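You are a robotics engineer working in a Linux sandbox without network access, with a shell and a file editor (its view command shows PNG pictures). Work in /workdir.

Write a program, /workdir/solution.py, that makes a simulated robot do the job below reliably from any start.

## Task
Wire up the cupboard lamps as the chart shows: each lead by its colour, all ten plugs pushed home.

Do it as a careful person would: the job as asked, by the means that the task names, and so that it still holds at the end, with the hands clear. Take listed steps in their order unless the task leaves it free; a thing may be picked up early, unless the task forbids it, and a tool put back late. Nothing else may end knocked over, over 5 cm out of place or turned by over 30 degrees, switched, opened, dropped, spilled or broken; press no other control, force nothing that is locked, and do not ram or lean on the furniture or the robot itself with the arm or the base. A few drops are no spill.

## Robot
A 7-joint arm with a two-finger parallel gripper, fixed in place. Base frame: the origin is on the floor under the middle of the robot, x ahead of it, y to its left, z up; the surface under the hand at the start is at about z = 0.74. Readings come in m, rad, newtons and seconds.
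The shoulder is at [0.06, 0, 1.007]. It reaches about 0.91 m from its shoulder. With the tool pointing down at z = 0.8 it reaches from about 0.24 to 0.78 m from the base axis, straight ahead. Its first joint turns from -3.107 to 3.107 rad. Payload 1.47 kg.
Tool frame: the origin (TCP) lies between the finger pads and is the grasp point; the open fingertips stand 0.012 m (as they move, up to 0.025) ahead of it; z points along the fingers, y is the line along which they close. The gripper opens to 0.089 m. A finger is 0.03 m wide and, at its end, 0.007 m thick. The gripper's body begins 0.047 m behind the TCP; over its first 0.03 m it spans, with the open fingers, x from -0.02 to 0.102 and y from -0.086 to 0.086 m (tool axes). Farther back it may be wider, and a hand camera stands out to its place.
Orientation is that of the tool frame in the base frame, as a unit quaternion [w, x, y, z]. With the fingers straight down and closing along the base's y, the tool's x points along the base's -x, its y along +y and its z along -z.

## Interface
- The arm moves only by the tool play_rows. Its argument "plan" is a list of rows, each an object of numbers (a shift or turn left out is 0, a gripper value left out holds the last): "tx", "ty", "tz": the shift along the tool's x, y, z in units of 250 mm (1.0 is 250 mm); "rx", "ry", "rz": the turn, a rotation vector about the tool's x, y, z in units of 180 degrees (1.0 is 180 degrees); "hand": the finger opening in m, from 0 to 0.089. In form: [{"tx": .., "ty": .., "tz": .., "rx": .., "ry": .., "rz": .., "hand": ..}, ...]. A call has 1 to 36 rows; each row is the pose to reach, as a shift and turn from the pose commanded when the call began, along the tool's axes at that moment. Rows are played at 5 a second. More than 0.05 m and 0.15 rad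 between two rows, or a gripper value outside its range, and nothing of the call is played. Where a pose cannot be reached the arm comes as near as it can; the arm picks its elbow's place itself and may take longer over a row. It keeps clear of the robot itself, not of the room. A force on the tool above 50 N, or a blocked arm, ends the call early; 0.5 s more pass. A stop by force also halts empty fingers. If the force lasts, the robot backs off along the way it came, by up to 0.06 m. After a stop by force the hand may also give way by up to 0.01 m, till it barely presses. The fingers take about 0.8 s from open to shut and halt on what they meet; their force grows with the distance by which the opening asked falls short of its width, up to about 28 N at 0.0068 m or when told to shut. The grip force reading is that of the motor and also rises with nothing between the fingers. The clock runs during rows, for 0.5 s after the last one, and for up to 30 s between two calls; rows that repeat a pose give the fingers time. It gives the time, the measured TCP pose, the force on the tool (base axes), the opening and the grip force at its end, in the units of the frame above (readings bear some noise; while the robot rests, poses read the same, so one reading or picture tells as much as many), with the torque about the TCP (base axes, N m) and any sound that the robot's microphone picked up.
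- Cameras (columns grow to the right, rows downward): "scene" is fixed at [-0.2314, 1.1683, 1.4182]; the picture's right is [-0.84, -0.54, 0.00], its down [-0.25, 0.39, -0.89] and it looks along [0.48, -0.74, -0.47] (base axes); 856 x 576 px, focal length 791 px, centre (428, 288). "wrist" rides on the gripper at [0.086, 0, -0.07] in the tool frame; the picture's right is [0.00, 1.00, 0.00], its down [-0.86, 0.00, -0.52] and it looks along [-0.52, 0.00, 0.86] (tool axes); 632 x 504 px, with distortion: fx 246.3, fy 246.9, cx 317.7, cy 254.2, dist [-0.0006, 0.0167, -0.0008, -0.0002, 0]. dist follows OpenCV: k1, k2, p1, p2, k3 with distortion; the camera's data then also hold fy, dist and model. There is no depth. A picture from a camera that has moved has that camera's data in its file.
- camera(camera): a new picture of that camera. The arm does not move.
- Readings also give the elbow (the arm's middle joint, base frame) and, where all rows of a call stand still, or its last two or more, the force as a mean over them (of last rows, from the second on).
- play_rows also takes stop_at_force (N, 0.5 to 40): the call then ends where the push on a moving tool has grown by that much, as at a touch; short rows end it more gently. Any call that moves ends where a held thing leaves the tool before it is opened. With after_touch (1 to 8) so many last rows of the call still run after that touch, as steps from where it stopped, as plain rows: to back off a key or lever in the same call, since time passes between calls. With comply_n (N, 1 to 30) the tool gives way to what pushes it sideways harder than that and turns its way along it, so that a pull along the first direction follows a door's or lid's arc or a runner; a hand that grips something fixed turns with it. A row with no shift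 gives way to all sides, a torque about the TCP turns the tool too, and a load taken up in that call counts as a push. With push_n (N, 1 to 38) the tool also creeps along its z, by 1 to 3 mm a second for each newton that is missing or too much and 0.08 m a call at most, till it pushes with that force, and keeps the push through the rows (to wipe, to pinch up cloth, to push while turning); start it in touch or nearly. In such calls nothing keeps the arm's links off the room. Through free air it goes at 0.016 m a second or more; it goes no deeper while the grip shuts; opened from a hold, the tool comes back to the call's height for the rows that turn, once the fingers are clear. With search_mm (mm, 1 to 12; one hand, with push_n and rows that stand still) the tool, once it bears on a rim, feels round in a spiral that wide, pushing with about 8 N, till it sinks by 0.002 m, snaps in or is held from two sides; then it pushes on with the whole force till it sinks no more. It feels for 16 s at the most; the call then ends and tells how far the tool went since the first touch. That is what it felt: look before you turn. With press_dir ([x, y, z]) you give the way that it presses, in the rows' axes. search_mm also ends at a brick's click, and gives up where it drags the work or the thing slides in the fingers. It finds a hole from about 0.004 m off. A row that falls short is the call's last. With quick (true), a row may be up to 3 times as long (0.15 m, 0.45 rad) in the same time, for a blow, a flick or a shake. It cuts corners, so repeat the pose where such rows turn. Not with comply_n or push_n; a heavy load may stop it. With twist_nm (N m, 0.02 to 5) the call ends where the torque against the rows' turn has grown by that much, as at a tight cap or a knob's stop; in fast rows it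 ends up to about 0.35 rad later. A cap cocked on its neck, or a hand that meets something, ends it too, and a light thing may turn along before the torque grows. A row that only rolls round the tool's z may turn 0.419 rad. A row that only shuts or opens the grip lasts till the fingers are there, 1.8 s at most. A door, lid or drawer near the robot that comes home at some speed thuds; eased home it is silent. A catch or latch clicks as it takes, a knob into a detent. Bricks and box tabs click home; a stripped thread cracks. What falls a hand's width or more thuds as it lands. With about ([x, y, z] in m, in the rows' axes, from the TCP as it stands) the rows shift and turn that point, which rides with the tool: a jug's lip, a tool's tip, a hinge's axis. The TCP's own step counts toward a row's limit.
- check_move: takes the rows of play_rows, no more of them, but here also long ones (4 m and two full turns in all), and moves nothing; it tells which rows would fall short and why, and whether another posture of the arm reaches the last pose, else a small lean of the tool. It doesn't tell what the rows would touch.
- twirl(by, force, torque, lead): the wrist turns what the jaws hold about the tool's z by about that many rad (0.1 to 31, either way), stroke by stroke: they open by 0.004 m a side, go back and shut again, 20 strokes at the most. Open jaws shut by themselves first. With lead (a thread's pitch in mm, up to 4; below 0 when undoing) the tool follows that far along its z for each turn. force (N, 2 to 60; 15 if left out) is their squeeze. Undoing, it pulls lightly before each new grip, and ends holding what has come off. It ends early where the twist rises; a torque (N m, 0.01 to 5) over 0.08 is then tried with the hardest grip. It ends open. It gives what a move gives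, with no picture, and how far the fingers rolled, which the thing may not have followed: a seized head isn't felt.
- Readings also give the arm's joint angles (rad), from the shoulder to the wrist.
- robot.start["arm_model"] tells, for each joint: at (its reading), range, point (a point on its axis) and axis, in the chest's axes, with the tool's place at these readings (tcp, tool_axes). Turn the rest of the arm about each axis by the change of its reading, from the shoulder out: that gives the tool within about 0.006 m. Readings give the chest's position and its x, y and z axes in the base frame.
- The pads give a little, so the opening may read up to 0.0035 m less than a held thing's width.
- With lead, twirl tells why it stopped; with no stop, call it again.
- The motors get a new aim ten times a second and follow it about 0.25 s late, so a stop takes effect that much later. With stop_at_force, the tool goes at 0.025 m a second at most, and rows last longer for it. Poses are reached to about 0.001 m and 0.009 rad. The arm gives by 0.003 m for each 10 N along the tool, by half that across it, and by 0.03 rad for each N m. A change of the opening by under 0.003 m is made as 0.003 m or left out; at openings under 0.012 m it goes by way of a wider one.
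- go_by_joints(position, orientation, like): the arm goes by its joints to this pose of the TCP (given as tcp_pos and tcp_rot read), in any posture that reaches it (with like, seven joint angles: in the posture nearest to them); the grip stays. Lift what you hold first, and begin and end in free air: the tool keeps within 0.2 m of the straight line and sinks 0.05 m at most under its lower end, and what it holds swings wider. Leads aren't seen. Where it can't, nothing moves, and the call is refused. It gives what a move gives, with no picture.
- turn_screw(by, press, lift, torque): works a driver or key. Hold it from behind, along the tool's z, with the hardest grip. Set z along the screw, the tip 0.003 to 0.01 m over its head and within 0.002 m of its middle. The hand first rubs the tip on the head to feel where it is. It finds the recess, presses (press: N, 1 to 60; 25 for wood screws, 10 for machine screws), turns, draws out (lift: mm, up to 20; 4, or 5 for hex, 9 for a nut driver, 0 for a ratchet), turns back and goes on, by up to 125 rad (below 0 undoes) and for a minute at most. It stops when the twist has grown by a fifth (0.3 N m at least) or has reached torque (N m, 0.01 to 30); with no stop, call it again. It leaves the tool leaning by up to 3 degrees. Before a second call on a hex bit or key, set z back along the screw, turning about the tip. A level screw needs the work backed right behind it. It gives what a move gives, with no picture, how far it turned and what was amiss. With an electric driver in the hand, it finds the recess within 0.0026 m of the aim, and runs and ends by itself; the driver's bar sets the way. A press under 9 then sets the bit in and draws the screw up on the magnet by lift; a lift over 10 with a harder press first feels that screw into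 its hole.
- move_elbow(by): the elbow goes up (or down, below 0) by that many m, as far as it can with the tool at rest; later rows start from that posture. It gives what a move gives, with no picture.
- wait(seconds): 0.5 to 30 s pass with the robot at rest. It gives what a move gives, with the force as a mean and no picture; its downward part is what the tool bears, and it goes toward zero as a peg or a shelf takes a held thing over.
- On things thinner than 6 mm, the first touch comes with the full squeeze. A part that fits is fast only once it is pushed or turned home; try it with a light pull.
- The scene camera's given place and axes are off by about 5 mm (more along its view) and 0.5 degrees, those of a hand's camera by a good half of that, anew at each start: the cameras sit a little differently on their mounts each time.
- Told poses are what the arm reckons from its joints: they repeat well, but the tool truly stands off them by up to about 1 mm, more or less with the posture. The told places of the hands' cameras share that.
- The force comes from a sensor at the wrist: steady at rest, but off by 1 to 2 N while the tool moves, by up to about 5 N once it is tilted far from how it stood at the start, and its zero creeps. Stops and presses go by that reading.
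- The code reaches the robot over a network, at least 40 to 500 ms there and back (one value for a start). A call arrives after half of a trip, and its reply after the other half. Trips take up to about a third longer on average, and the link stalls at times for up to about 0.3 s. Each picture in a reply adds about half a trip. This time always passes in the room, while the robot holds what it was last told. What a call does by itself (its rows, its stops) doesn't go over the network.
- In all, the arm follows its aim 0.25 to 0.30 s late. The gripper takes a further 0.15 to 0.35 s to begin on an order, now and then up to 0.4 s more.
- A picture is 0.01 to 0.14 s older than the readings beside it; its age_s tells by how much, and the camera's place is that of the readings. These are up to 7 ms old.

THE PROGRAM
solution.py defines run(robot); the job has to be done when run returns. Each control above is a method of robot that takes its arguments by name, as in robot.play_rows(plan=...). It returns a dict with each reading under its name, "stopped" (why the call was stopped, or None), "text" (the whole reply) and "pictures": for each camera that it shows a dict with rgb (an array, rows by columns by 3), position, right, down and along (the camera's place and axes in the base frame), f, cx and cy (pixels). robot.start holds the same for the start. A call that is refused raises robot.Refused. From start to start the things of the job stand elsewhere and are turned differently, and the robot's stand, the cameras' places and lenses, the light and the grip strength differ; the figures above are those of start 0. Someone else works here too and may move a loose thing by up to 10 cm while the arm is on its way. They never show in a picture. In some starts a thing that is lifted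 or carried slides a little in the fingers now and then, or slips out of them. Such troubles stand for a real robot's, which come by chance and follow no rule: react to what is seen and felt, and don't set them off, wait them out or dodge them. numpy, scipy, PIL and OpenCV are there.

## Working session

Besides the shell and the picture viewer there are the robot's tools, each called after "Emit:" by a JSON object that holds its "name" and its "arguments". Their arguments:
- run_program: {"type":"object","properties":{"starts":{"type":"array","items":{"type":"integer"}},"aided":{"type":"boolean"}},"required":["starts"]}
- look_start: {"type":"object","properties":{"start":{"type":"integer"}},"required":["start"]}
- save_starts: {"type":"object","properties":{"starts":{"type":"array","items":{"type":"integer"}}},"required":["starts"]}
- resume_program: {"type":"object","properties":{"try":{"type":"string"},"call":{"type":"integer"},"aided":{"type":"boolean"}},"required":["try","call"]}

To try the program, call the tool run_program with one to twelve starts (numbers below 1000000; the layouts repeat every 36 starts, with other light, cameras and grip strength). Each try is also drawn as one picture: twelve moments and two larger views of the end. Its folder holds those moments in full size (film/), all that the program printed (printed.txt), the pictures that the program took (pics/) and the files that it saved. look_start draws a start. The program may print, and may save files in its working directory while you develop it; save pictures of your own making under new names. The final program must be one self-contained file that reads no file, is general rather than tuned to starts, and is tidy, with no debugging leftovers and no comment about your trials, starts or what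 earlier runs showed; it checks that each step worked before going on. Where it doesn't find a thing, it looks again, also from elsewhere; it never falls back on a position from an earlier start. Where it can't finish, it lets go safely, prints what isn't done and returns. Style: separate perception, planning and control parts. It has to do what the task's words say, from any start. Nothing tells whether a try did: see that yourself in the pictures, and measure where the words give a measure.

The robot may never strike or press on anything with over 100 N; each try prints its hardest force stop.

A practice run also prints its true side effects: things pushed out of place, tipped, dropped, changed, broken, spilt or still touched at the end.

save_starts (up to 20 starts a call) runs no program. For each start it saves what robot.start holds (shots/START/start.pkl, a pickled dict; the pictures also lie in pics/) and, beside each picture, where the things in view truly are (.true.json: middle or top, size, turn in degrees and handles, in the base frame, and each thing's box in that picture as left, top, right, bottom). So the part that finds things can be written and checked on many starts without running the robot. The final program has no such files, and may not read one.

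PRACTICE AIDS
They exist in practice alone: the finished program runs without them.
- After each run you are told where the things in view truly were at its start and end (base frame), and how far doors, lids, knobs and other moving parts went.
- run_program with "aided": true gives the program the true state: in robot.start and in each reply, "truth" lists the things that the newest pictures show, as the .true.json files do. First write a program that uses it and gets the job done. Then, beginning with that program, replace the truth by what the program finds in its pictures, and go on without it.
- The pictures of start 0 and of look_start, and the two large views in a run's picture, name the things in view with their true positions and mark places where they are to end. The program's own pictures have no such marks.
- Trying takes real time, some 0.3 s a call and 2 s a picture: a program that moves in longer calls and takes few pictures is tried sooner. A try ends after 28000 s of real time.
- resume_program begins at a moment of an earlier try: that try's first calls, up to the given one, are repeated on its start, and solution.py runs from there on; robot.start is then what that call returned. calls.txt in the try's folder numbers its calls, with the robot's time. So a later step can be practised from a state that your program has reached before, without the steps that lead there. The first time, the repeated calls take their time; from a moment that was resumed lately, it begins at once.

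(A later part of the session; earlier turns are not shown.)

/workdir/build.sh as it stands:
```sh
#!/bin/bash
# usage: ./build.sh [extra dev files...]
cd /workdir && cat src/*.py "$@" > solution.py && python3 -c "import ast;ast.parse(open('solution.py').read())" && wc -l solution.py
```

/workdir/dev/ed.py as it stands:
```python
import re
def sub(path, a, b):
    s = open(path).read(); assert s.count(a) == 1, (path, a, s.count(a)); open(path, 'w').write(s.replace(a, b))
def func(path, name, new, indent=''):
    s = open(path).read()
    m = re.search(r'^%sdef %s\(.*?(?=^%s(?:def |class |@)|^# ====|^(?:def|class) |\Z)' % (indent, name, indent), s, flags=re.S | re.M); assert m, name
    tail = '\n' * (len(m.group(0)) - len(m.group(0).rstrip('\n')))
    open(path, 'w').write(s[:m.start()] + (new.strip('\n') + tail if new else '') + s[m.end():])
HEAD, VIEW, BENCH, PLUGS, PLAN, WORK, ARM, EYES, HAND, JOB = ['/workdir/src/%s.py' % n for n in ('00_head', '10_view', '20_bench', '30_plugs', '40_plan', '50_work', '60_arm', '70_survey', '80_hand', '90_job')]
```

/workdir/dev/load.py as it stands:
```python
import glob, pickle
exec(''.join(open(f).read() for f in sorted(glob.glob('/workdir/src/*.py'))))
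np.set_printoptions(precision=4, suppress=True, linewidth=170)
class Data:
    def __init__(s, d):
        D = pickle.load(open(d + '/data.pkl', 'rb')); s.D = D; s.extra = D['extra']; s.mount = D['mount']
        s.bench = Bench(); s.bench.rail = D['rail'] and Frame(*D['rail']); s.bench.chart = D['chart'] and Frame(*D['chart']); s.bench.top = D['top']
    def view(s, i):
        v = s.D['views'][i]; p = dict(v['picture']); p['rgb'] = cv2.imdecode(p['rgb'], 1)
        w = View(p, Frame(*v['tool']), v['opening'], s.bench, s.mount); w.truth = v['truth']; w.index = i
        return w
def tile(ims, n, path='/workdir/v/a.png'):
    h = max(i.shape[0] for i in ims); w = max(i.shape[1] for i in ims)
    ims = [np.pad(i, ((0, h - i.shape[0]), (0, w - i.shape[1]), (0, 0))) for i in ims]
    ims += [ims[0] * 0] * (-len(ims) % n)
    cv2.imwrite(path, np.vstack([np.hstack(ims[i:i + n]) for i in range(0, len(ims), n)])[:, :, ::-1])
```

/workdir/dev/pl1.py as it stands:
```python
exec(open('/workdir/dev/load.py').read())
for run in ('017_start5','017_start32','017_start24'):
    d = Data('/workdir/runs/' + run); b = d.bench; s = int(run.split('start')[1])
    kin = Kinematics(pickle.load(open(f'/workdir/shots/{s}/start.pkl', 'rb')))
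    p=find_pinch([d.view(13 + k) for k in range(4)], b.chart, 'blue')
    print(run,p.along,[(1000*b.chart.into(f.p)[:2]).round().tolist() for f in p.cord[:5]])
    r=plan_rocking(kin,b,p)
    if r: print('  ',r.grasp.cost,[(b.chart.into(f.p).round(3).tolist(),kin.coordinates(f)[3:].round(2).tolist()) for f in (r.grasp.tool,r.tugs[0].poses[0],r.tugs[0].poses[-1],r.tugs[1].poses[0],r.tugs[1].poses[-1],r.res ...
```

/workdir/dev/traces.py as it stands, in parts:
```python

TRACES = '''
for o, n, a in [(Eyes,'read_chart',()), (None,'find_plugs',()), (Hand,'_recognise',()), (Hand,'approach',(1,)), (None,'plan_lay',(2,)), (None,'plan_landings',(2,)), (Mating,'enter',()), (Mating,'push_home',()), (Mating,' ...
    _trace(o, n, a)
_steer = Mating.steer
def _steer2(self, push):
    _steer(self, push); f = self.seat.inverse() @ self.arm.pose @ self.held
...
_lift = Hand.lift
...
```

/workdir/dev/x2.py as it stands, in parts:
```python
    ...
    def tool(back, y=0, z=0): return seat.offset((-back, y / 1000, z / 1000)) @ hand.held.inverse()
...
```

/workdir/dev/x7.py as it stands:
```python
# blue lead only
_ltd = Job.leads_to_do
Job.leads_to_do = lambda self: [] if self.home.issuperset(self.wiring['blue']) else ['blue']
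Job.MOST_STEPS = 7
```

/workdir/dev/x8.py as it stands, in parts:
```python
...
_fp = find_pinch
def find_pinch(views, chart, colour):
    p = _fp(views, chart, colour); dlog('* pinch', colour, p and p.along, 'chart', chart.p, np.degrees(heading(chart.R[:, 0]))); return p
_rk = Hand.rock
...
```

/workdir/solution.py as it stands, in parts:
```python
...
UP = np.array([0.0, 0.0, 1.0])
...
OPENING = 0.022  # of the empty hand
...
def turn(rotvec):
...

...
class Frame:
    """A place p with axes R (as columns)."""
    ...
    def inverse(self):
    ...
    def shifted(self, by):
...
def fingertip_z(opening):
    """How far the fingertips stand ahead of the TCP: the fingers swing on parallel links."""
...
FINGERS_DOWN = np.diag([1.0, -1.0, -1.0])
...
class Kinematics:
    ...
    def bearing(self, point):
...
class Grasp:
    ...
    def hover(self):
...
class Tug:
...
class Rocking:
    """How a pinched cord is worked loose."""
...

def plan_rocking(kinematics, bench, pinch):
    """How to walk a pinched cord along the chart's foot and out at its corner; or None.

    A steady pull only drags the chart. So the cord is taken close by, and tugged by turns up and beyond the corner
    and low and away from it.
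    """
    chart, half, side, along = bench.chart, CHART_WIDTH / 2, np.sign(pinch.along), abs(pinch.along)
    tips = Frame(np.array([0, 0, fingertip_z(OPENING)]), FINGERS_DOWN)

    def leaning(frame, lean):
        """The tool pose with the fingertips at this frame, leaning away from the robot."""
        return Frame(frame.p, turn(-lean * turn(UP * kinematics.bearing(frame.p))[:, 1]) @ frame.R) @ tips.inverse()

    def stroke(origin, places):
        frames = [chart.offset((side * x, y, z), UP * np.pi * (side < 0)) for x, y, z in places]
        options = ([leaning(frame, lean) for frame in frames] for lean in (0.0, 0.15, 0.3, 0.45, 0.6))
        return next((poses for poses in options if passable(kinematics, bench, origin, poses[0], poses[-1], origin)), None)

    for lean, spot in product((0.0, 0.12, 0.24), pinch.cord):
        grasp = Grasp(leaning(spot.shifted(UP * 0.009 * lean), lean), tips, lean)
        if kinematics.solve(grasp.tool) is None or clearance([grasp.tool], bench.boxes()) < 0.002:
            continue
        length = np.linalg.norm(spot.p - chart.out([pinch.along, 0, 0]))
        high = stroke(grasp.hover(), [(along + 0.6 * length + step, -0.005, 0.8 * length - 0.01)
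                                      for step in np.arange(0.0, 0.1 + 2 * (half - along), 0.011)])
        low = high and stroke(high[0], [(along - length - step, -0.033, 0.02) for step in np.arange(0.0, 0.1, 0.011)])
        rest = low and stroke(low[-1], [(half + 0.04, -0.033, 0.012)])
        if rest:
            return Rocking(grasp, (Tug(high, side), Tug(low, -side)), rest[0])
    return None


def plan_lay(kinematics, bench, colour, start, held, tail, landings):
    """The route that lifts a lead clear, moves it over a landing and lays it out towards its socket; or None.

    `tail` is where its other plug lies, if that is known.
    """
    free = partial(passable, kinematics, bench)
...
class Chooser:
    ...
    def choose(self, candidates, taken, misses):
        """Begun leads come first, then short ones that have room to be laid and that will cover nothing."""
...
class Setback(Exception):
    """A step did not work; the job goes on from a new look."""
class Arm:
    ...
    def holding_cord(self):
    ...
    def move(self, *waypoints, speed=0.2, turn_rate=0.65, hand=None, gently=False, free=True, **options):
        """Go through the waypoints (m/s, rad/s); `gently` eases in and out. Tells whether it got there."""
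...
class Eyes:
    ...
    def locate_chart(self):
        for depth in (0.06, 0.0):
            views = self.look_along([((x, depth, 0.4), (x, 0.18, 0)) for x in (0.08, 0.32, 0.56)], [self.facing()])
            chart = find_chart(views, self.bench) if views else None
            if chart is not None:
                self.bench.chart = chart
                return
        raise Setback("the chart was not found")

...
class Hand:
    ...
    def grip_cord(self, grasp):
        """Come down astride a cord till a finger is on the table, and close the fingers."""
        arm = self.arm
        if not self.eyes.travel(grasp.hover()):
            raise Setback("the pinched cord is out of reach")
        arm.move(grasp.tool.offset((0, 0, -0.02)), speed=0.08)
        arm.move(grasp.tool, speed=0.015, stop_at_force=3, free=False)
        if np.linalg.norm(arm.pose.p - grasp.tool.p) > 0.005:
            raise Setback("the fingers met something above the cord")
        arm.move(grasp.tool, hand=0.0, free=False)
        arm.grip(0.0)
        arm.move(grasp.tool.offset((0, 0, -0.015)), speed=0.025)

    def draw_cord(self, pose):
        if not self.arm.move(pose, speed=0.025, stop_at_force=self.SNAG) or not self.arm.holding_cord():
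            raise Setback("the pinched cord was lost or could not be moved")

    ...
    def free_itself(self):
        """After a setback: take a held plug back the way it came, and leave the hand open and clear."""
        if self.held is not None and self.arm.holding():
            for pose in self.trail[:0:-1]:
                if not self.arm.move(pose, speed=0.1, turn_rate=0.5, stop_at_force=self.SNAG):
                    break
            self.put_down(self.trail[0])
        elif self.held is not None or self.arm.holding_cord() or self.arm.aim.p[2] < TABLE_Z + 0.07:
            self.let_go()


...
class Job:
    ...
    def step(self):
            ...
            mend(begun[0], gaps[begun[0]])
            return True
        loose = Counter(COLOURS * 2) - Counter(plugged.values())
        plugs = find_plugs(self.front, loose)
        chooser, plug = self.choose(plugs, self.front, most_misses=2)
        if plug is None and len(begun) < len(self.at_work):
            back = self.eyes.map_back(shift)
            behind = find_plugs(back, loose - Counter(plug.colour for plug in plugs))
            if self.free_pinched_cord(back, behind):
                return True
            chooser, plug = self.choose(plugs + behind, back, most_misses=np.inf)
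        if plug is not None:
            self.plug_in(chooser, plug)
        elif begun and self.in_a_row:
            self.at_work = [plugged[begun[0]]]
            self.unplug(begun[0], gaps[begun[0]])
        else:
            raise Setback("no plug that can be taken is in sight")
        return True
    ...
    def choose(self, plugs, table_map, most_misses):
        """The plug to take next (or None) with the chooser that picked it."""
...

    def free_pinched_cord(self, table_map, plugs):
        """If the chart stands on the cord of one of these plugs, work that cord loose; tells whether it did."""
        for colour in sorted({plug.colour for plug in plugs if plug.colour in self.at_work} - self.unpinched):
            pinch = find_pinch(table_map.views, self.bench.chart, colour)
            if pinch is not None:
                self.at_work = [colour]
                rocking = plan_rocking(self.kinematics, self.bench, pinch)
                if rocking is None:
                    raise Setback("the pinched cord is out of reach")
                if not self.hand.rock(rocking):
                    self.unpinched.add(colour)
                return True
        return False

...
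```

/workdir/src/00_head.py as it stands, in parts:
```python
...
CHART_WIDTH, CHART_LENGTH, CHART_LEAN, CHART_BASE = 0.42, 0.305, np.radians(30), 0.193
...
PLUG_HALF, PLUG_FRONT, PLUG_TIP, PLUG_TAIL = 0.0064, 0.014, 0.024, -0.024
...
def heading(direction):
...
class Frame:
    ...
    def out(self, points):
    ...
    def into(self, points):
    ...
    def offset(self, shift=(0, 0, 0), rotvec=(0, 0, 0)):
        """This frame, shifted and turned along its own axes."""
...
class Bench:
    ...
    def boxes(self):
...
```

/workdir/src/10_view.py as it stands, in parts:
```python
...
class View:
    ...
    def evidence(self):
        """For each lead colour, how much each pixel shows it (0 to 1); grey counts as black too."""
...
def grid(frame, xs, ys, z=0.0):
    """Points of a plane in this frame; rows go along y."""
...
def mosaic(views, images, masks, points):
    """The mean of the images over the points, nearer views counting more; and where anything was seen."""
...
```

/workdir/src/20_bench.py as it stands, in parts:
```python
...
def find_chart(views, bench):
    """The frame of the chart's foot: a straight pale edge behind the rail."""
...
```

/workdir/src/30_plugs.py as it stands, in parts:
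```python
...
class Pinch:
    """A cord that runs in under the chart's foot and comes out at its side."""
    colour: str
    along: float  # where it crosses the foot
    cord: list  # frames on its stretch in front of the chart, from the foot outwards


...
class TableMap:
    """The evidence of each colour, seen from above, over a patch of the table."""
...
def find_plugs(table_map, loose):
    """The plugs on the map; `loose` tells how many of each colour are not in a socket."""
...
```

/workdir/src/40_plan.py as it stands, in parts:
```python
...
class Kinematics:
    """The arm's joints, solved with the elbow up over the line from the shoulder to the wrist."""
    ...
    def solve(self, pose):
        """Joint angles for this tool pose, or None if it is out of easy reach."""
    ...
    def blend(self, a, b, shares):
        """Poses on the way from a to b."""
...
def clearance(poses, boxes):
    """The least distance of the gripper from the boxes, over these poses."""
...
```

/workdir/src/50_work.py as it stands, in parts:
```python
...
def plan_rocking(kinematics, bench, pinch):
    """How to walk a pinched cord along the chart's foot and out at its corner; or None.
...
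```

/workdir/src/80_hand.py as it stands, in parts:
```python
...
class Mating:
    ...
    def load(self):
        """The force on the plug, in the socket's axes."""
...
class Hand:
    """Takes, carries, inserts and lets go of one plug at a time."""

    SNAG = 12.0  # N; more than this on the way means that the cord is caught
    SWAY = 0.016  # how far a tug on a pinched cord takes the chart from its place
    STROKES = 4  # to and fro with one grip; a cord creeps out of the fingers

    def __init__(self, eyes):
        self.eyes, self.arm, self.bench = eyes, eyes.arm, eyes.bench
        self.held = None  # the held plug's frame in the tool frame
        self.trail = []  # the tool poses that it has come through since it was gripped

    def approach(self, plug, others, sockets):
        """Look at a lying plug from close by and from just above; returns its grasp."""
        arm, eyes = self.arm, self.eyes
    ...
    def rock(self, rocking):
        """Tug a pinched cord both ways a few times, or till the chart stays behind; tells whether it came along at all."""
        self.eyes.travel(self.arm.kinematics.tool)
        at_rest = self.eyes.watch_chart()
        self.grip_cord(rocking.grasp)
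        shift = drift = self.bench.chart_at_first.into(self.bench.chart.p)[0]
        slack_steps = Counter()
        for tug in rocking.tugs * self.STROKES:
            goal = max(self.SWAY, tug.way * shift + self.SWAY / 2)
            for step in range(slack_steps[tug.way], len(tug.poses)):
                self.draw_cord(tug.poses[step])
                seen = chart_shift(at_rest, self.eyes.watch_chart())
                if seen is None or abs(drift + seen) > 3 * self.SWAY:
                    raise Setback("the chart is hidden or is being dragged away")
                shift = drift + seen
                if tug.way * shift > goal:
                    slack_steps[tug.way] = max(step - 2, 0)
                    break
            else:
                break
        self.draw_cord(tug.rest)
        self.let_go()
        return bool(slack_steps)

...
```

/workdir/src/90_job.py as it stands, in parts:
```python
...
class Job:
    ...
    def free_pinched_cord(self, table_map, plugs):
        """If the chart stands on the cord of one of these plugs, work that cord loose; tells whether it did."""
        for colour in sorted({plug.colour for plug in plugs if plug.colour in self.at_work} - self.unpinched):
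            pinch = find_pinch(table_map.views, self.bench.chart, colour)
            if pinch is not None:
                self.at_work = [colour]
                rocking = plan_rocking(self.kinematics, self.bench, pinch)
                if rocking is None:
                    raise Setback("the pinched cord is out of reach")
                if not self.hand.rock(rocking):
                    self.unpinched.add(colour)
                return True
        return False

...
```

```bash
cd /workdir && sed -i 's/,r.rest)/,r.tugs[0].rest,r.tugs[1].rest)/' dev/pl1.py && sed -i "s/s.bench.top = D\['top'\]/s.bench.top = ((-0.304, D['top'][0][1]), (0.896, 0.35))/" dev/load.py && python3 dev/pl1.py | cut -c1-420; python3 dev/pl0.py | grep -v "black\|grey"; ./build.sh dev/traces.py dev/x7.py dev/x8.py dev/hook.py; sed -i 's/MOST_STEPS = 7/MOST_STEPS = 9/' solution.py dev/x7.py
```

```text
017_start5 0.17789743589743584 [[88.0, -39.0], [78.0, -42.0], [68.0, -46.0], [58.0, -50.0], [48.0, -54.0]]
   0.24 [([0.09, -0.044, 0.026], [-1.34, 0.24, -0.0]), ([0.238, -0.009, 0.093], [-1.75, 0.15, -0.03]), ([0.391, -0.009, 0.093], [-1.75, 0.15, -0.0]), ([0.084, -0.043, 0.042], [-1.79, 0.41, -0.19]), ([-0.014, -0.042, 0.042], [-1.79, 0.38, -0.24]), ([0.25, -0.033, 0.037], [-1.75, 0.0, -0.0]), ([0.091, -0.048, 0.037], [-1.75, 0.14, -0.06])]
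017_start32 0.1371076923076923 [[47.0, -33.0], [37.0, -35.0], [27.0, -38.0], [17.0, -43.0], [7.0, -47.0]]
   0.0 [([0.047, -0.033, 0.025], [-1.49, 0.0, -0.0]), ([0.195, -0.005, 0.092], [-1.74, 0.0, -0.0]), ([0.437, -0.005, 0.092], [-1.74, 0.0, -0.0]), ([0.041, -0.033, 0.045], [-1.74, 0.0, -0.0]), ([-0.058, -0.033, 0.045], [-1.74, 0.0, -0.0]), ([0.25, -0.033, 0.037], [-1.74, 0.0, -0.0]), ([0.051, -0.045, 0.037], [-1.74, 0.0, -0.0])]
017_start24 -0.1963333333333333 [[-106.0, -25.0], [-96.0, -27.0], [-86.0, -29.0], [-76.0, -30.0], [-66.0, -32.0]]
   0.0 [([-0.106, -0.025, 0.025], [1.47, 0.0, -0.0]), ([-0.247, -0.014, 0.087], [1.62, -0.37, 0.26]), ([-0.366, -0.013, 0.087], [1.61, -0.34, 0.3]), ([-0.103, -0.033, 0.045], [1.67, 0.0, -0.0]), ([-0.004, -0.033, 0.045], [1.67, 0.0, -0.0]), ([-0.25, -0.033, 0.037], [1.67, 0.0, -0.0]), ([-0.112, -0.045, 0.037], [1.67, 0.0, -0.0])]
014_start7 3.7
   red [ 0.537 -0.06 ] 0.94 0.0 splitter C [np.float64(0.19), np.float64(0.19), np.float64(0.2), np.float64(0.21)] 0.3
   yellow [ 0.658 -0.107] 0.94 0.0 splitter B [np.float64(0.19), np.float64(0.19), np.float64(0.2), np.float64(0.21)] 0.3
   red [ 0.316 -0.028] 0.93 2.4 splitter C [np.float64(0.19), np.float64(0.19), np.float64(0.2), np.float64(0.21)] 0.2
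   yellow [ 0.286 -0.076] 0.92 0.0 splitter B [np.float64(0.19), np.float64(0.19), np.float64(0.2), np.float64(0.21)] 0.2
   blue [0.007 0.169] 0.94 None None [np.float64(0.33), np.float64(0.37), np.float64(0.39), np.float64(0.5)] 0.3
   blue [0.548 0.136] 0.9 0.0 splitter A [np.float64(0.33), np.float64(0.37), np.float64(0.39), np.float64(0.5)] 0.2
014_start2 3.1
   red [ 0.562 -0.038] 0.95 2.1 splitter C [np.float64(0.71), np.float64(0.73), np.float64(0.75), np.float64(0.78)] 0.4
   yellow [ 0.659 -0.094] 0.95 0.0 splitter B [np.float64(0.15), np.float64(0.2), np.float64(0.21), np.float64(0.32)] 0.3
   red [ 0.35  -0.109] 0.94 0.0 splitter C [np.float64(0.71), np.float64(0.73), np.float64(0.75), np.float64(0.78)] 0.2
   yellow [ 0.296 -0.182] 0.93 0.9 splitter B [np.float64(0.15), np.float64(0.2), np.float64(0.21), np.float64(0.32)] 0.2
014_start6 2.6
   yellow [ 0.606 -0.17 ] 0.93 0.36 splitter B [np.float64(0.38), np.float64(0.39), np.float64(0.57), np.float64(0.59)] 0.4
   red [ 0.5  -0.06] 0.93 0.0 splitter C [np.float64(0.3), np.float64(0.32), np.float64(0.39), np.float64(0.42)] 0.4
   red [ 0.279 -0.088] 0.92 0.0 splitter C [np.float64(0.3), np.float64(0.32), np.float64(0.39), np.float64(0.42)] 0.2
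   yellow [ 0.235 -0.203] 0.91 1.03 splitter B [np.float64(0.38), np.float64(0.39), np.float64(0.57), np.float64(0.59)] 0.2
red
2116 solution.py
```

Emit:
{"name": "run_program", "arguments": {"starts": [41,60,32], "aided": true}}

```text
start 41: the program ran to its end; ended at 537 s after 316 calls; force stops 0; side effects: none; picture: runs/032_start41/film.png
truly, at the start (base frame, m): black lead middle [0.579, 0.491, 0.743]; black plug middle [0.571, 0.592, 0.746], turned -84.0 degrees; black plug middle [0.588, 0.39, 0.746], turned -84.0 degrees; grey lead middle [0.475, 0.367, 0.743]; grey plug middle [0.507, 0.464, 0.746], turned -109.0 degrees; grey plug middle [0.442, 0.271, 0.746], turned -111.0 degrees; red lead middle [0.53, 0.153, 0.743]; red plug middle [0.528, 0.265, 0.746], turned -95.0 degrees; red plug middle [0.531, 0.041, 0.746], turned -90.0 degrees; yellow lead middle [0.505, 0.156, 0.743]; yellow plug middle [0.505, 0.342, 0.746], turned -174.0 degrees; yellow plug middle [0.506, -0.031, 0.746], turned -160.0 degrees; blue lead middle [0.795, 0.208, 0.743]; blue plug middle [0.757, 0.477, 0.746], turned -119.0 degrees; blue plug middle [0.836, -0.058, 0.746], turned -67.0 degrees
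truly, at the end (base frame, m): black lead middle [0.579, 0.491, 0.743]; black plug middle [0.571, 0.592, 0.746], turned -84.0 degrees; black plug middle [0.588, 0.39, 0.746], turned -84.0 degrees; grey lead middle [0.475, 0.367, 0.743]; grey plug middle [0.507, 0.464, 0.746], turned -109.0 degrees; grey plug middle [0.442, 0.271, 0.746], turned -111.0 degrees; red lead middle [0.53, 0.153, 0.743]; red plug middle [0.528, 0.265, 0.746], turned -95.0 degrees; red plug middle [0.531, 0.041, 0.746], turned -90.0 degrees; yellow lead middle [0.505, 0.156, 0.743]; yellow plug middle [0.505, 0.342, 0.746], turned -174.0 degrees; yellow plug middle [0.506, -0.031, 0.746], turned -160.0 degrees; blue lead middle [0.825, 0.224, 0.748]; blue plug middle [0.74, 0.351, 0.746], turned -66.0 degrees; blue plug middle [0.897, 0.047, 0.75], turned 73.0 degrees
Setback with blue: no plug that can be taken is in sight.
Setback with blue: no plug that can be taken is in sight.
Setback with blue: no plug that can be taken is in sight.
Setback with blue: no plug that can be taken is in sight.
Setback with blue: no plug that can be taken is in sight.
Setback with blue: no plug that can be taken is in sight.
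Setback with blue: no plug that can be taken is in sight.
Setback with blue: no plug that can be taken is in sight.
Not done: no plug is home in power unit OUT, dimmer IN, dimmer OUT, splitter IN, splitter A, splitter B, splitter C, sink lamp, rack lamp, coffee lamp.

start 60: the program ran to its end; ended at 441 s after 228 calls; force stops 0; side effects: none; picture: runs/032_start60/film.png
truly, at the start (base frame, m): black lead middle [0.428, 0.48, 0.743]; black plug middle [0.42, 0.582, 0.746], turned -84.0 degrees; black plug middle [0.437, 0.379, 0.746], turned -84.0 degrees; grey lead middle [0.33, 0.431, 0.743]; grey plug middle [0.354, 0.53, 0.746], turned -104.0 degrees; grey plug middle [0.307, 0.332, 0.746], turned -106.0 degrees; red lead middle [0.391, 0.211, 0.743]; red plug middle [0.384, 0.322, 0.746], turned -170.0 degrees; red plug middle [0.396, 0.099, 0.746], turned 176.0 degrees; yellow lead middle [0.411, 0.072, 0.743]; yellow plug middle [0.409, 0.258, 0.746], turned -170.0 degrees; yellow plug middle [0.405, -0.115, 0.746], turned -175.0 degrees; blue lead middle [0.626, 0.202, 0.743]; blue plug middle [0.684, 0.462, 0.747], turned -122.0 degrees; blue plug middle [0.596, -0.067, 0.746], turned 73.0 degrees; wiring chart middle [0.763, 0.212, 0.873], turned -85.0 degrees
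truly, at the end (base frame, m): black lead middle [0.428, 0.48, 0.743]; black plug middle [0.42, 0.582, 0.746], turned -84.0 degrees; black plug middle [0.437, 0.379, 0.746], turned -84.0 degrees; grey lead middle [0.33, 0.431, 0.743]; grey plug middle [0.354, 0.53, 0.746], turned -104.0 degrees; grey plug middle [0.307, 0.332, 0.746], turned -106.0 degrees; red lead middle [0.391, 0.211, 0.743]; red plug middle [0.384, 0.322, 0.746], turned -170.0 degrees; red plug middle [0.396, 0.099, 0.746], turned 176.0 degrees; yellow lead middle [0.411, 0.072, 0.743]; yellow plug middle [0.409, 0.258, 0.746], turned -170.0 degrees; yellow plug middle [0.405, -0.115, 0.746], turned -175.0 degrees; blue lead middle [0.372, 0.078, 0.754]; blue plug middle [0.466, -0.099, 0.776], turned 2.0 degrees; blue plug middle [0.466, 0.276, 0.776], turned -102.0 degrees
Not done: no plug is home in power unit OUT, dimmer IN, dimmer OUT, splitter IN, splitter B, splitter C, sink lamp, rack lamp.

start 32: the program ran to its end; ended at 503 s after 307 calls; force stops 0; side effects: none; picture: runs/032_start32/film.png
truly, at the start (base frame, m): black lead middle [0.407, 0.352, 0.743]; black plug middle [0.407, 0.454, 0.746], turned -89.0 degrees; black plug middle [0.406, 0.251, 0.746], turned -89.0 degrees; grey lead middle [0.365, 0.516, 0.743]; grey plug middle [0.415, 0.605, 0.746], turned -120.0 degrees; grey plug middle [0.315, 0.428, 0.746], turned -122.0 degrees; red lead middle [0.442, -0.012, 0.743]; red plug middle [0.441, 0.1, 0.746], turned -95.0 degrees; red plug middle [0.442, -0.124, 0.746], turned -91.0 degrees; yellow lead middle [0.377, 0.027, 0.743]; yellow plug middle [0.361, 0.214, 0.746], turned -170.0 degrees; yellow plug middle [0.392, -0.159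, 0.746], turned -155.0 degrees; blue lead middle [0.67, 0.177, 0.744]; blue plug middle [0.62, 0.443, 0.746], turned 65.0 degrees; blue plug middle [0.716, -0.089, 0.746], turned 124.0 degrees; wiring chart middle [0.777, 0.303, 0.873], turned -99.0 degrees
truly, at the end (base frame, m): black lead middle [0.407, 0.352, 0.743]; black plug middle [0.407, 0.454, 0.746], turned -89.0 degrees; black plug middle [0.406, 0.251, 0.746], turned -89.0 degrees; grey lead middle [0.365, 0.516, 0.743]; grey plug middle [0.415, 0.605, 0.746], turned -120.0 degrees; grey plug middle [0.315, 0.428, 0.746], turned -122.0 degrees; red lead middle [0.442, -0.012, 0.743]; red plug middle [0.441, 0.1, 0.746], turned -95.0 degrees; red plug middle [0.442, -0.124, 0.746], turned -91.0 degrees; yellow lead middle [0.377, 0.027, 0.743]; yellow plug middle [0.361, 0.214, 0.746], turned -170.0 degrees; yellow plug middle [0.392, -0.159, 0.746], turned -155.0 degrees; blue lead middle [0.667, 0.208, 0.746]; blue plug middle [0.675, 0.447, 0.746], turned -17.0 degrees; blue plug middle [0.722, -0.036, 0.746], turned 4.0 degrees; wiring chart middle [0.779, 0.316, 0.873], turned -104.0 degrees
Setback with blue: the pinched cord is out of reach.
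Setback with blue: the pinched cord is out of reach.
Setback with blue: the pinched cord is out of reach.
Setback with blue: the pinched cord is out of reach.
Setback with blue: the pinched cord is out of reach.
Setback with blue: the pinched cord is out of reach.
Setback with blue: the pinched cord is out of reach.
Setback with blue: the pinched cord is out of reach.
Not done: no plug is home in power unit OUT, dimmer IN, dimmer OUT, splitter IN, splitter A, splitter B, splitter C, sink lamp, rack lamp, coffee lamp.
```

```bash
cd /workdir && for s in 41 32; do echo == $s; grep -E '^(\*|!)' runs/032_start$s/log.txt | cut -c1-110 | head -6;  grep -E '^\+' runs/032_start$s/log.txt | tail -7 | cut -c1-140; grep "find_plugs  -> \[blue" runs/032_start$s/log.txt | tail -1| cut -c1-200; done; cat > /tmp/v.py <<'EOF'
exec(open('/workdir/dev/load.py').read())
ims=[]
for r in ('runs/032_start41','runs/032_start32'):
    d=Data(r); n=len(d.D['views']); vs=[d.view(i) for i in range(n-4,n)]
    pts=grid(d.bench.chart,np.arange(-0.3,0.45,0.0007),np.arange(0.2,-0.12,-0.0007),0.003)
    im,_=mosaic(vs,[v.rgb for v in vs],[v.open_sight for v in vs],pts); ims.append(np.clip(im*1.3,0,255).astype(np.uint8))
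tile(ims,1)
EOF
python3 /tmp/v.py
```

```text
== 41
* pinch blue 0.1786 chart [0.8487, 0.2594, 0.74] -100.0299
* rock True
* pinch blue None chart [0.8516, 0.2567, 0.74] -106.0299
! step  SETBACK no plug that can be taken is in sight
* pinch blue None chart [0.8515, 0.2557, 0.74] -105.5299
! step  SETBACK no plug that can be taken is in sight
+ tcp [315.0, -8.0, 93.0] w 0.0005 shift -0.0009 [('blue', [35, -73]), ('blue', [231, 112]), ('wiri', [13, 106])]
+ tcp [326.0, -9.0, 93.0] w 0.0005 shift 0.0059 [('blue', [44, -70]), ('blue', [239, 117]), ('wiri', [20, 106])]
+ tcp [336.0, -9.0, 93.0] w 0.0005 shift 0.0144 [('blue', [55, -67]), ('blue', [247, 121]), ('wiri', [29, 107])]
+ tcp [348.0, -8.0, 93.0] w 0.0005 shift 0.0227 [('blue', [66, -65]), ('blue', [256, 124]), ('wiri', [38, 107])]
+ tcp [74.0, -42.0, 42.0] w 0.0005 shift -0.0032 [('blue', [-66, -121]), ('blue', [213, 100]), ('wiri', [9, 105])]
+ tcp [63.0, -43.0, 42.0] w 0.0005 shift -0.0114 [('blue', [-67, -122]), ('blue', [207, 93]), ('wiri', [1, 104])]
+ tcp [52.0, -42.0, 42.0] w 0.0005 shift -0.0163 [('blue', [-69, -124]), ('blue', [201, 85]), ('wiri', [-5, 101])]
> find_plugs  -> [blue F([0.741, 0.3512, 0.7469] ypr[-147.0, -0.0, -1.0]) m0.83]
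== 32
* pinch blue 0.1363 chart [0.6839, 0.3252, 0.74] -99.5006
* rock True
* pinch blue 0.1583 chart [0.6861, 0.3409, 0.74] -104.0006
! step  SETBACK the pinched cord is out of reach
* pinch blue 0.1568 chart [0.6857, 0.3403, 0.74] -104.0006
! step  SETBACK the pinched cord is out of reach
+ tcp [237.0, -5.0, 92.0] w 0.0014 shift -0.002 [('blue', [90, -13]), ('blue', [350, 91]), ('wiri', [4, 96])]
+ tcp [249.0, -5.0, 92.0] w 0.0014 shift 0.0044 [('blue', [101, -11]), ('blue', [351, 92]), ('wiri', [12, 97])]
+ tcp [260.0, -5.0, 92.0] w 0.0014 shift 0.0115 [('blue', [112, -12]), ('blue', [353, 94]), ('wiri', [19, 98])]
+ tcp [271.0, -5.0, 91.0] w 0.0014 shift 0.019 [('blue', [123, -10]), ('blue', [353, 95]), ('wiri', [27, 98])]
+ tcp [29.0, -32.0, 45.0] w 0.0014 shift -0.0004 [('blue', [-128, -19]), ('blue', [361, 112]), ('wiri', [9, 96])]
+ tcp [18.0, -33.0, 45.0] w 0.0014 shift -0.008 [('blue', [-138, -20]), ('blue', [358, 113]), ('wiri', [1, 96])]
+ tcp [7.0, -33.0, 45.0] w 0.0014 shift -0.017 [('blue', [-150, -19]), ('blue', [350, 111]), ('wiri', [-7, 95])]
> find_plugs  -> [blue F([0.6752, 0.4479, 0.7467] ypr[73.0, -0.0, -1.0]) m0.94, blue F([0.7224, -0.0344, 0.7468] ypr[-84.0, 0.0, 1.0]) m0.85]
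```

View /workdir/v/a.png

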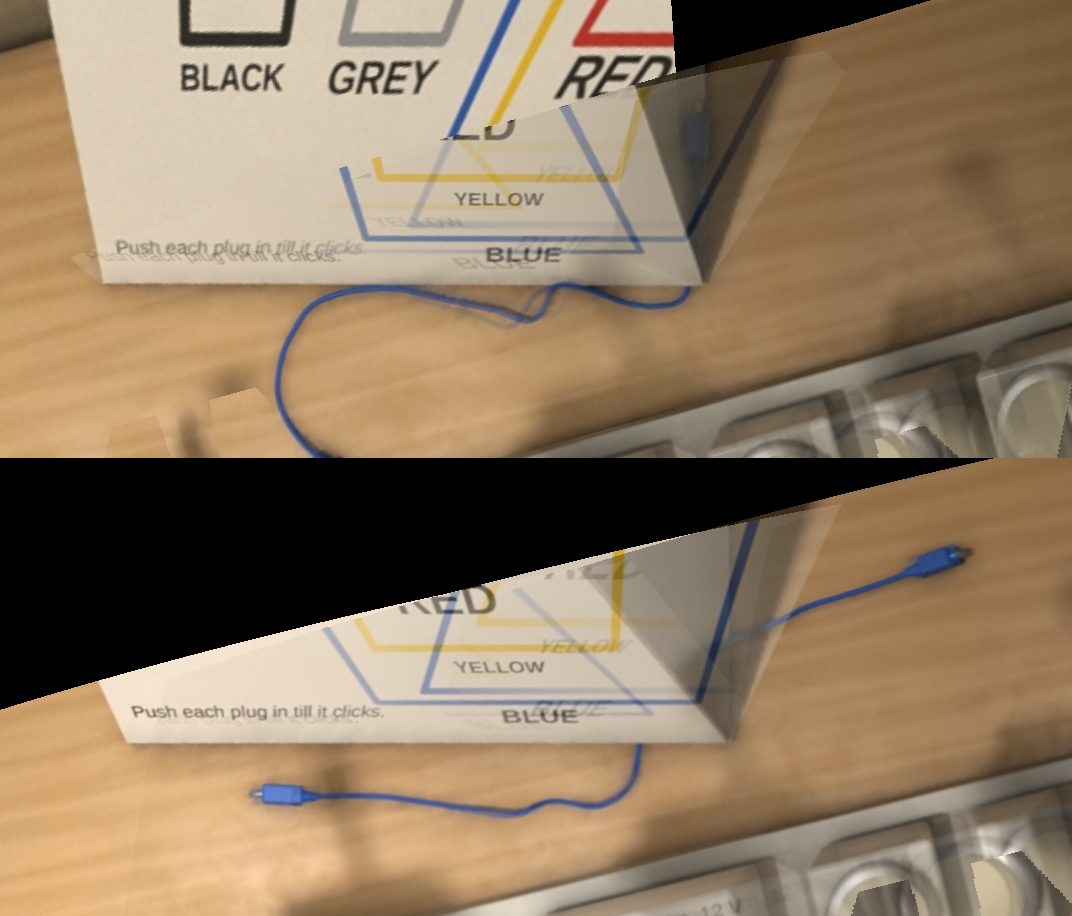

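```bash
cd /workdir && cat > /tmp/e3.py <<'EOF'
exec(open('/workdir/dev/ed.py').read())
func(PLUGS, 'find_pinch', '''
def find_pinch(views, chart, colour, plugs):
    """Where the chart pinches the cord of this colour; None if it doesn't.

    To reach a plug that is not in front of the chart, the cord must cross the line of its foot: beside it or under it.
    """
    images, masks = [view.evidence[colour] for view in views], [view.open_sight for view in views]

    def cord_at(xs, ys):
        """The cord's foremost place (chart frame) at each of these x where it shows."""
        shows = mosaic(views, images, masks, grid(chart, xs, ys, 0.002))[0][..., 0] > 0.4
        return np.c_[xs, ys[shows.argmax(axis=0)] + 0.001][shows.any(axis=0)]

    half, foot = CHART_WIDTH / 2, np.array([-0.004, -0.003])
    blocked = [side for side in (-1, 1) if not len(cord_at(side * np.arange(half + 0.002, half + 0.35, 0.001), foot))]
    in_front = sum(plug.colour == colour and chart.into(plug.frame.p)[1] < 0 for plug in plugs)
    touches = [x for side in blocked for x, _ in cord_at(side * np.arange(0.0, half, 0.001), foot)]
    if in_front >= len(blocked) or not touches:
        return None
    along = max(touches, key=abs)
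    line = cord_at(along - np.sign(along) * np.arange(0.07, 0.24, 0.01), np.arange(-0.09, -0.002, 0.001))
    return Pinch(along, [chart.offset((*place, 0), (0, 0, heading(last - onward)))
                         for last, place, onward in zip(line, line[2:], line[4:])])
''')
sub(PLUGS, '''    """A cord that runs in under the chart's foot and comes out at its side."""
    colour: str
''', '''    """A cord that runs in under the chart's foot."""
''')
EOF
python3 /tmp/e3.py; cat > dev/ca1.py <<'EOF'
exec(open('/workdir/dev/load.py').read())
import re,sys,os
def back_sets(d):
    """indices of the 4 views before each back find_plugs"""
    last=None; out=[]; prev=None
    for l in open(d+'/log.txt'):
        m=re.match(r'  #\d+ view (\d+)',l)
        if m: last=int(m[1])
        if l.startswith('> find_plugs'):
            if prev=='f': out.append(last)
            prev='f'
        elif l.startswith(('> step','! step')): prev=None
    return out
for d in sys.argv[1:]:
    if not os.path.exists(d+'/data.pkl'): continue
    D=Data(d); b=D.bench; s=int(d.split('start')[-1]); kin=Kinematics(pickle.load(open(f'/workdir/shots/{s%36}/start.pkl','rb')))
    for last in back_sets(d)[:2]:
        b.chart=find_chart([D.view(i) for i in range(last-6,last-3)],b)
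        if b.chart is None: print(d,last,'no chart'); continue
        vs=[D.view(i) for i in range(last-3,last+1)]
        back=TableMap(vs,b.rail,(-0.3,0.9),(0,0.35),PLUG_HALF); pl=find_plugs(back,Counter(blue=2))
        p=find_pinch(vs,b.chart,'blue',pl); r=p and plan_rocking(kin,b,p)
        print(d[5:],last,[(1000*b.chart.into(x.frame.p)[:2]).round().tolist() for x in pl],p and (round(p.along,3),[(1000*b.chart.into(f.p)[:2]).round().tolist() for f in p.cord[:6]]),r and (r.grasp.cost,(1000*b.chart.into(r.grasp.tool.p)).round()))
EOF
python3 dev/ca1.py runs/03[02]_* runs/01[45]_*
```

```text
030_start24 20 [[263.0, -96.0], [-255.0, 41.0]] (np.float64(-0.199), [[-109.0, -25.0], [-99.0, -27.0], [-89.0, -29.0], [-79.0, -30.0], [-69.0, -31.0], [-59.0, -33.0]]) (0.0, array([-109.,  -25.,   25.]))
030_start24 31 [[-246.0, 51.0], [-146.0, -41.0]] None None
030_start32 20 [[-106.0, -82.0]] (np.float64(0.135), [[45.0, -33.0], [35.0, -36.0], [25.0, -39.0], [15.0, -44.0], [5.0, -48.0], [-5.0, -51.0]]) (0.0, array([ 45., -33.,  25.]))
030_start32 31 [[-126.0, -22.0]] (np.float64(0.151), [[61.0, -22.0], [51.0, -20.0], [41.0, -18.0], [31.0, -16.0], [21.0, -14.0], [11.0, -12.0]]) None
030_start5 20 [[-199.0, -127.0], [313.0, 44.0]] (np.float64(0.182), [[92.0, -36.0], [82.0, -41.0], [72.0, -44.0], [62.0, -47.0], [52.0, -52.0], [42.0, -56.0]]) (0.24, array([ 94., -41.,  26.]))
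030_start5 31 [[292.0, 25.0], [-28.0, -123.0]] None None
032_start32 20 [[-108.0, -81.0], [401.0, 97.0]] (np.float64(0.134), [[44.0, -33.0], [34.0, -36.0], [24.0, -39.0], [14.0, -44.0], [4.0, -48.0], [-6.0, -50.0]]) (0.0, array([ 44., -33.,  25.]))
032_start32 31 [[-101.0, -36.0], [355.0, 126.0]] (np.float64(0.148), [[58.0, -49.0], [48.0, -48.0], [38.0, -47.0], [28.0, -45.0], [18.0, -44.0], [8.0, -42.0]]) None
032_start41 20 [[-197.0, -127.0], [315.0, 44.0]] (np.float64(0.183), [[93.0, -37.0], [83.0, -41.0], [73.0, -45.0], [63.0, -48.0], [53.0, -52.0], [43.0, -56.0]]) (0.24, array([ 95., -42.,  26.]))
032_start41 31 [[-60.0, -133.0]] (np.float64(0.181), [[71.0, -22.0], [61.0, -19.0], [51.0, -16.0], [41.0, -13.0], [31.0, -11.0], [21.0, -10.0]]) None
032_start60 20 [[263.0, -96.0], [-255.0, 41.0]] (np.float64(-0.199), [[-109.0, -25.0], [-99.0, -27.0], [-89.0, -29.0], [-79.0, -30.0], [-69.0, -31.0], [-59.0, -33.0]]) (0.0, array([-109.,  -25.,   25.]))
032_start60 31 [[98.0, -68.0], [-365.0, 97.0]] None None
014_start0 84 [[276.0, -27.0]] None None
014_start1 84 [[-195.0, -43.0], [345.0, -80.0]] None None
014_start2 173 [[-270.0, -101.0], [262.0, 1.0]] None None
014_start3 84 [[-173.0, -106.0], [371.0, -101.0]] None None
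014_start4 84 [[-239.0, -114.0], [297.0, -28.0]] None None
014_start6 112 [[-369.0, -71.0], [174.0, -60.0]] None None
014_start7 84 [[-328.0, -9.0], [209.0, -84.0]] None None
014_start7 98 [[-325.0, -9.0], [209.0, -85.0]] None None
014_start8 84 [[323.0, -80.0], [-220.0, -42.0]] None None
015_start10 84 [[-238.0, -112.0], [301.0, -59.0]] None None
015_start12 84 [[-304.0, -36.0], [230.0, -130.0]] None None
015_start13 84 [[377.0, -24.0], [-162.0, -85.0]] None None
015_start7 84 [[-328.0, -10.0], [209.0, -84.0]] None None
015_start9 84 [[431.0, -8.0], [-109.0, -63.0]] None None
```

```bash
cd /workdir && cat > /tmp/d.py <<'EOF'
exec(open('/workdir/dev/load.py').read())
_p=passable
def passable(k,b,*way):
    poses = [pose for a, c in zip(way, way[1:]) for pose in k.blend(a, c, np.linspace(1, 0.2, 5))]
    r=_p(k,b,*way)
    if not r: fails[(tuple((b.chart.into(way[1].out([0,0,0.025]))*100).round().tolist()[2:]), all(k.solve(p) is not None for p in poses), int(np.argmin([clearance(poses,[x]) for x in b.boxes()])))]+=1
    return r
ims=[]
for d in ('runs/032_start32','runs/032_start41','runs/030_start32'):
    fails=Counter()
    D=Data(d); b=D.bench; s=int(d.split('start')[-1]); kin=Kinematics(pickle.load(open(f'/workdir/shots/{s%36}/start.pkl','rb'))); last=31
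    cv=[D.view(i) for i in range(last-6,last-3)]
    b.chart=find_chart(cv,b)
    im,_=mosaic(cv,[v.rgb for v in cv],[v.open_sight for v in cv],grid(b.chart,np.arange(-0.3,0.3,0.001),np.arange(0.08,-0.08,-0.001),0.002)); ims.append(im.astype(np.uint8))
    vs=[D.view(i) for i in range(last-3,last+1)]
    back=TableMap(vs,b.rail,(-0.3,0.9),(0,0.35),PLUG_HALF); pl=find_plugs(back,Counter(blue=2))
    p=find_pinch(vs,b.chart,'blue',pl); r=plan_rocking(kin,b,p); print(d,b.rail.into(b.chart.out([0.21,0,0])),fails)
tile(ims,1)
EOF
python3 /tmp/d.py
```

```text
runs/032_start32 [0.3543 0.1553 0.    ] Counter({((1.0,), False, 5): 72, ((2.0,), False, 9): 63, ((1.0,), True, 0): 54, ((1.0,), True, 5): 30, ((1.0,), True, 4): 24, ((14.0,), False, 8): 5})
runs/032_start41 [0.4365 0.1631 0.    ] Counter()
runs/030_start32 [0.3742 0.1624 0.    ] Counter({((1.0,), True, 5): 3, ((1.0,), False, 5): 2})
```

View /workdir/v/a.png

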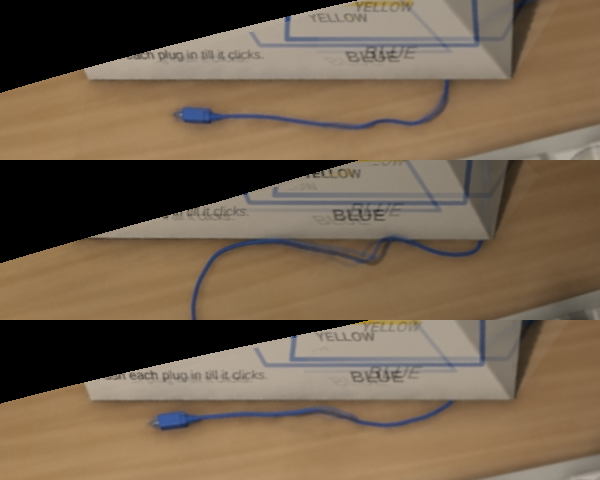

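```bash
cd /workdir && cat > /tmp/e4.py <<'EOF'
exec(open('/workdir/dev/ed.py').read())
sub(EYES, "((x, depth, 0.4), (x, 0.18, 0))", "((x, depth, 0.4), (x, 0.28, 0))")
func(WORK, 'plan_rocking', '''
def plan_rocking(kinematics, bench, pinch):
    """How to walk a pinched cord along the chart's foot and out at its corner; or None.

    A steady pull only drags the chart. So the cord is taken close by, and tugged by turns up and beyond the corner
    and low and away from it.
    """
    chart, half, side, along = bench.chart, CHART_WIDTH / 2, np.sign(pinch.along), abs(pinch.along)
    tips = Frame(np.array([0, 0, fingertip_z(OPENING)]), FINGERS_DOWN)

    def leaning(frame, lean):
        """The tool pose with the fingertips at this frame, leaning away from the robot."""
        return Frame(frame.p, turn(-lean * turn(UP * kinematics.bearing(frame.p))[:, 1]) @ frame.R) @ tips.inverse()

    def stroke(origin, lines):
        """Tool poses along the first of these lines of places that the hand can follow, coming from the origin."""
        for line, lean in product(lines, (0.0, 0.15, 0.3, 0.45, 0.6)):
            poses = [leaning(chart.offset((side * x, y, z), UP * np.pi * (side < 0)), lean) for x, y, z in line]
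            if passable(kinematics, bench, origin, poses[0], poses[-1], origin):
                return poses
        return None

    ranges = [np.arange(0.0, most, 0.011) for most in (0.24, 0.2, 0.16, 0.12)]
    for aside, lean, spot in product((0.0, 0.006), (0.0, 0.12, 0.24), pinch.cord):
        grasp = Grasp(leaning(spot.shifted(UP * 0.009 * lean - chart.R[:, 1] * aside), lean), tips, lean)
        if kinematics.solve(grasp.tool) is None or clearance([grasp.tool], bench.boxes()) < 0.0:
            continue
        length = np.linalg.norm(spot.p - chart.out([pinch.along, 0, 0]))
        high = stroke(grasp.hover(), [[(along + 0.6 * length + step, -0.005, 0.8 * length - 0.01) for step in steps]
                                      for steps in ranges])
        low = high and stroke(high[0], [[(along - length - step, -0.033, 0.02) for step in steps] for steps in ranges[1:]])
        beyond = low and stroke(high[-1], [[(half + 0.05, y, 0.012)] for y in (-0.03, -0.015, 0.0)])
        before = beyond and stroke(low[-1], [[(along - 0.9 * length, y, 0.012)] for y in (-0.055, -0.045, -0.033)])
        if before:
            return Rocking(grasp, (Tug(high, side, beyond[0]), Tug(low, -side, before[0])))
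    return None
''')
sub(HAND, "    STROKES = 4  # to and fro with one grip; a cord creeps out of the fingers\n", "    MOST_STROKES = 20  # to and fro\n")
sub(HAND, "rocking.tugs * self.STROKES", "rocking.tugs * self.MOST_STROKES")
sub(HAND, "both ways a few times, or till the chart stays behind", "both ways till the chart stays behind")
sub(HAND, '''        arm.move(grasp.tool.offset((0, 0, -0.015)), speed=0.025)

''', '''        self.held = grasp.held
        arm.move(grasp.tool.offset((0, 0, -0.015)), speed=0.025)
        if not arm.holding_cord():
            raise Setback("the fingers did not close on the cord")

''')
sub(HAND, ''' or not self.arm.holding_cord():
            raise Setback("the pinched cord was lost or could not be moved")''', ''':
            raise Setback("the pinched cord could not be moved")''')
sub(HAND, "elif self.held is not None or self.arm.holding_cord() or", "elif self.held is not None or")
sub(JOB, '''            if self.free_pinched_cord(back, behind):''', '''            plugs += behind
            if self.free_pinched_cord(back, plugs, {plug.colour for plug in behind}):''')
sub(JOB, "self.choose(plugs + behind, back,", "self.choose(plugs, back,")
sub(JOB, '''    def free_pinched_cord(self, table_map, plugs):
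        """If the chart stands on the cord of one of these plugs, work that cord loose; tells whether it did."""
        for colour in sorted({plug.colour for plug in plugs if plug.colour in self.at_work} - self.unpinched):
            pinch = find_pinch(table_map.views, self.bench.chart, colour)
''', '''    def free_pinched_cord(self, table_map, plugs, colours):
        """If the chart pinches a cord of one of these colours, work that cord loose; tells whether there was one."""
        for colour in sorted(colours.intersection(self.at_work) - self.unpinched):
            pinch = find_pinch(table_map.views, self.bench.chart, colour, plugs)
''')
sub('/workdir/dev/x8.py', '''def find_pinch(views, chart, colour):
    p = _fp(views, chart, colour)''', '''def find_pinch(views, chart, colour, plugs):
    p = _fp(views, chart, colour, plugs)''')
EOF
python3 /tmp/e4.py; sed -i 's/r and (r.grasp.cost,/r and (len(r.tugs[0].poses),len(r.tugs[1].poses),r.grasp.cost,/; s/for f in p.cord\[:6\]/for f in p.cord[:2]/' dev/ca1.py; time python3 dev/ca1.py runs/03[02]_* ; ./build.sh dev/traces.py dev/x7.py dev/x8.py dev/hook.py; sed -i 's/MOST_STEPS = 9/MOST_STEPS = 6/' solution.py dev/x7.py
```

```text
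030_start24 20 [[263.0, -96.0], [-255.0, 41.0]] (np.float64(-0.199), [[-109.0, -25.0], [-99.0, -27.0]]) (15, 19, 0.0, array([-109.,  -25.,   25.]))
030_start24 31 [[-246.0, 51.0], [-146.0, -41.0]] None None
030_start32 20 [[-106.0, -82.0]] (np.float64(0.135), [[45.0, -33.0], [35.0, -36.0]]) (22, 19, 0.0, array([ 45., -33.,  25.]))
030_start32 31 [[-126.0, -22.0]] (np.float64(0.151), [[61.0, -22.0], [51.0, -20.0]]) (22, 19, 0.0, array([ 61., -22.,  25.]))
030_start5 20 [[-199.0, -127.0], [313.0, 44.0]] (np.float64(0.182), [[92.0, -36.0], [82.0, -41.0]]) (22, 11, 0.24, array([ 94., -41.,  26.]))
030_start5 31 [[292.0, 25.0], [-28.0, -123.0]] None None
032_start32 20 [[-108.0, -81.0], [401.0, 97.0]] (np.float64(0.134), [[44.0, -33.0], [34.0, -36.0]]) (22, 19, 0.0, array([ 44., -33.,  25.]))
032_start32 31 [[-101.0, -36.0], [355.0, 126.0]] (np.float64(0.148), [[58.0, -49.0], [48.0, -48.0]]) (22, 19, 0.0, array([ 58., -49.,  25.]))
032_start41 20 [[-197.0, -127.0], [315.0, 44.0]] (np.float64(0.183), [[93.0, -37.0], [83.0, -41.0]]) (22, 11, 0.24, array([ 95., -42.,  26.]))
032_start41 31 [[-60.0, -133.0]] (np.float64(0.181), [[71.0, -22.0], [61.0, -19.0]]) None
032_start60 20 [[263.0, -96.0], [-255.0, 41.0]] (np.float64(-0.199), [[-109.0, -25.0], [-99.0, -27.0]]) (15, 19, 0.0, array([-109.,  -25.,   25.]))
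032_start60 31 [[98.0, -68.0], [-365.0, 97.0]] None None
2123 solution.py
real	0m21.146s
user	0m24.620s
sys	0m0.683s
```

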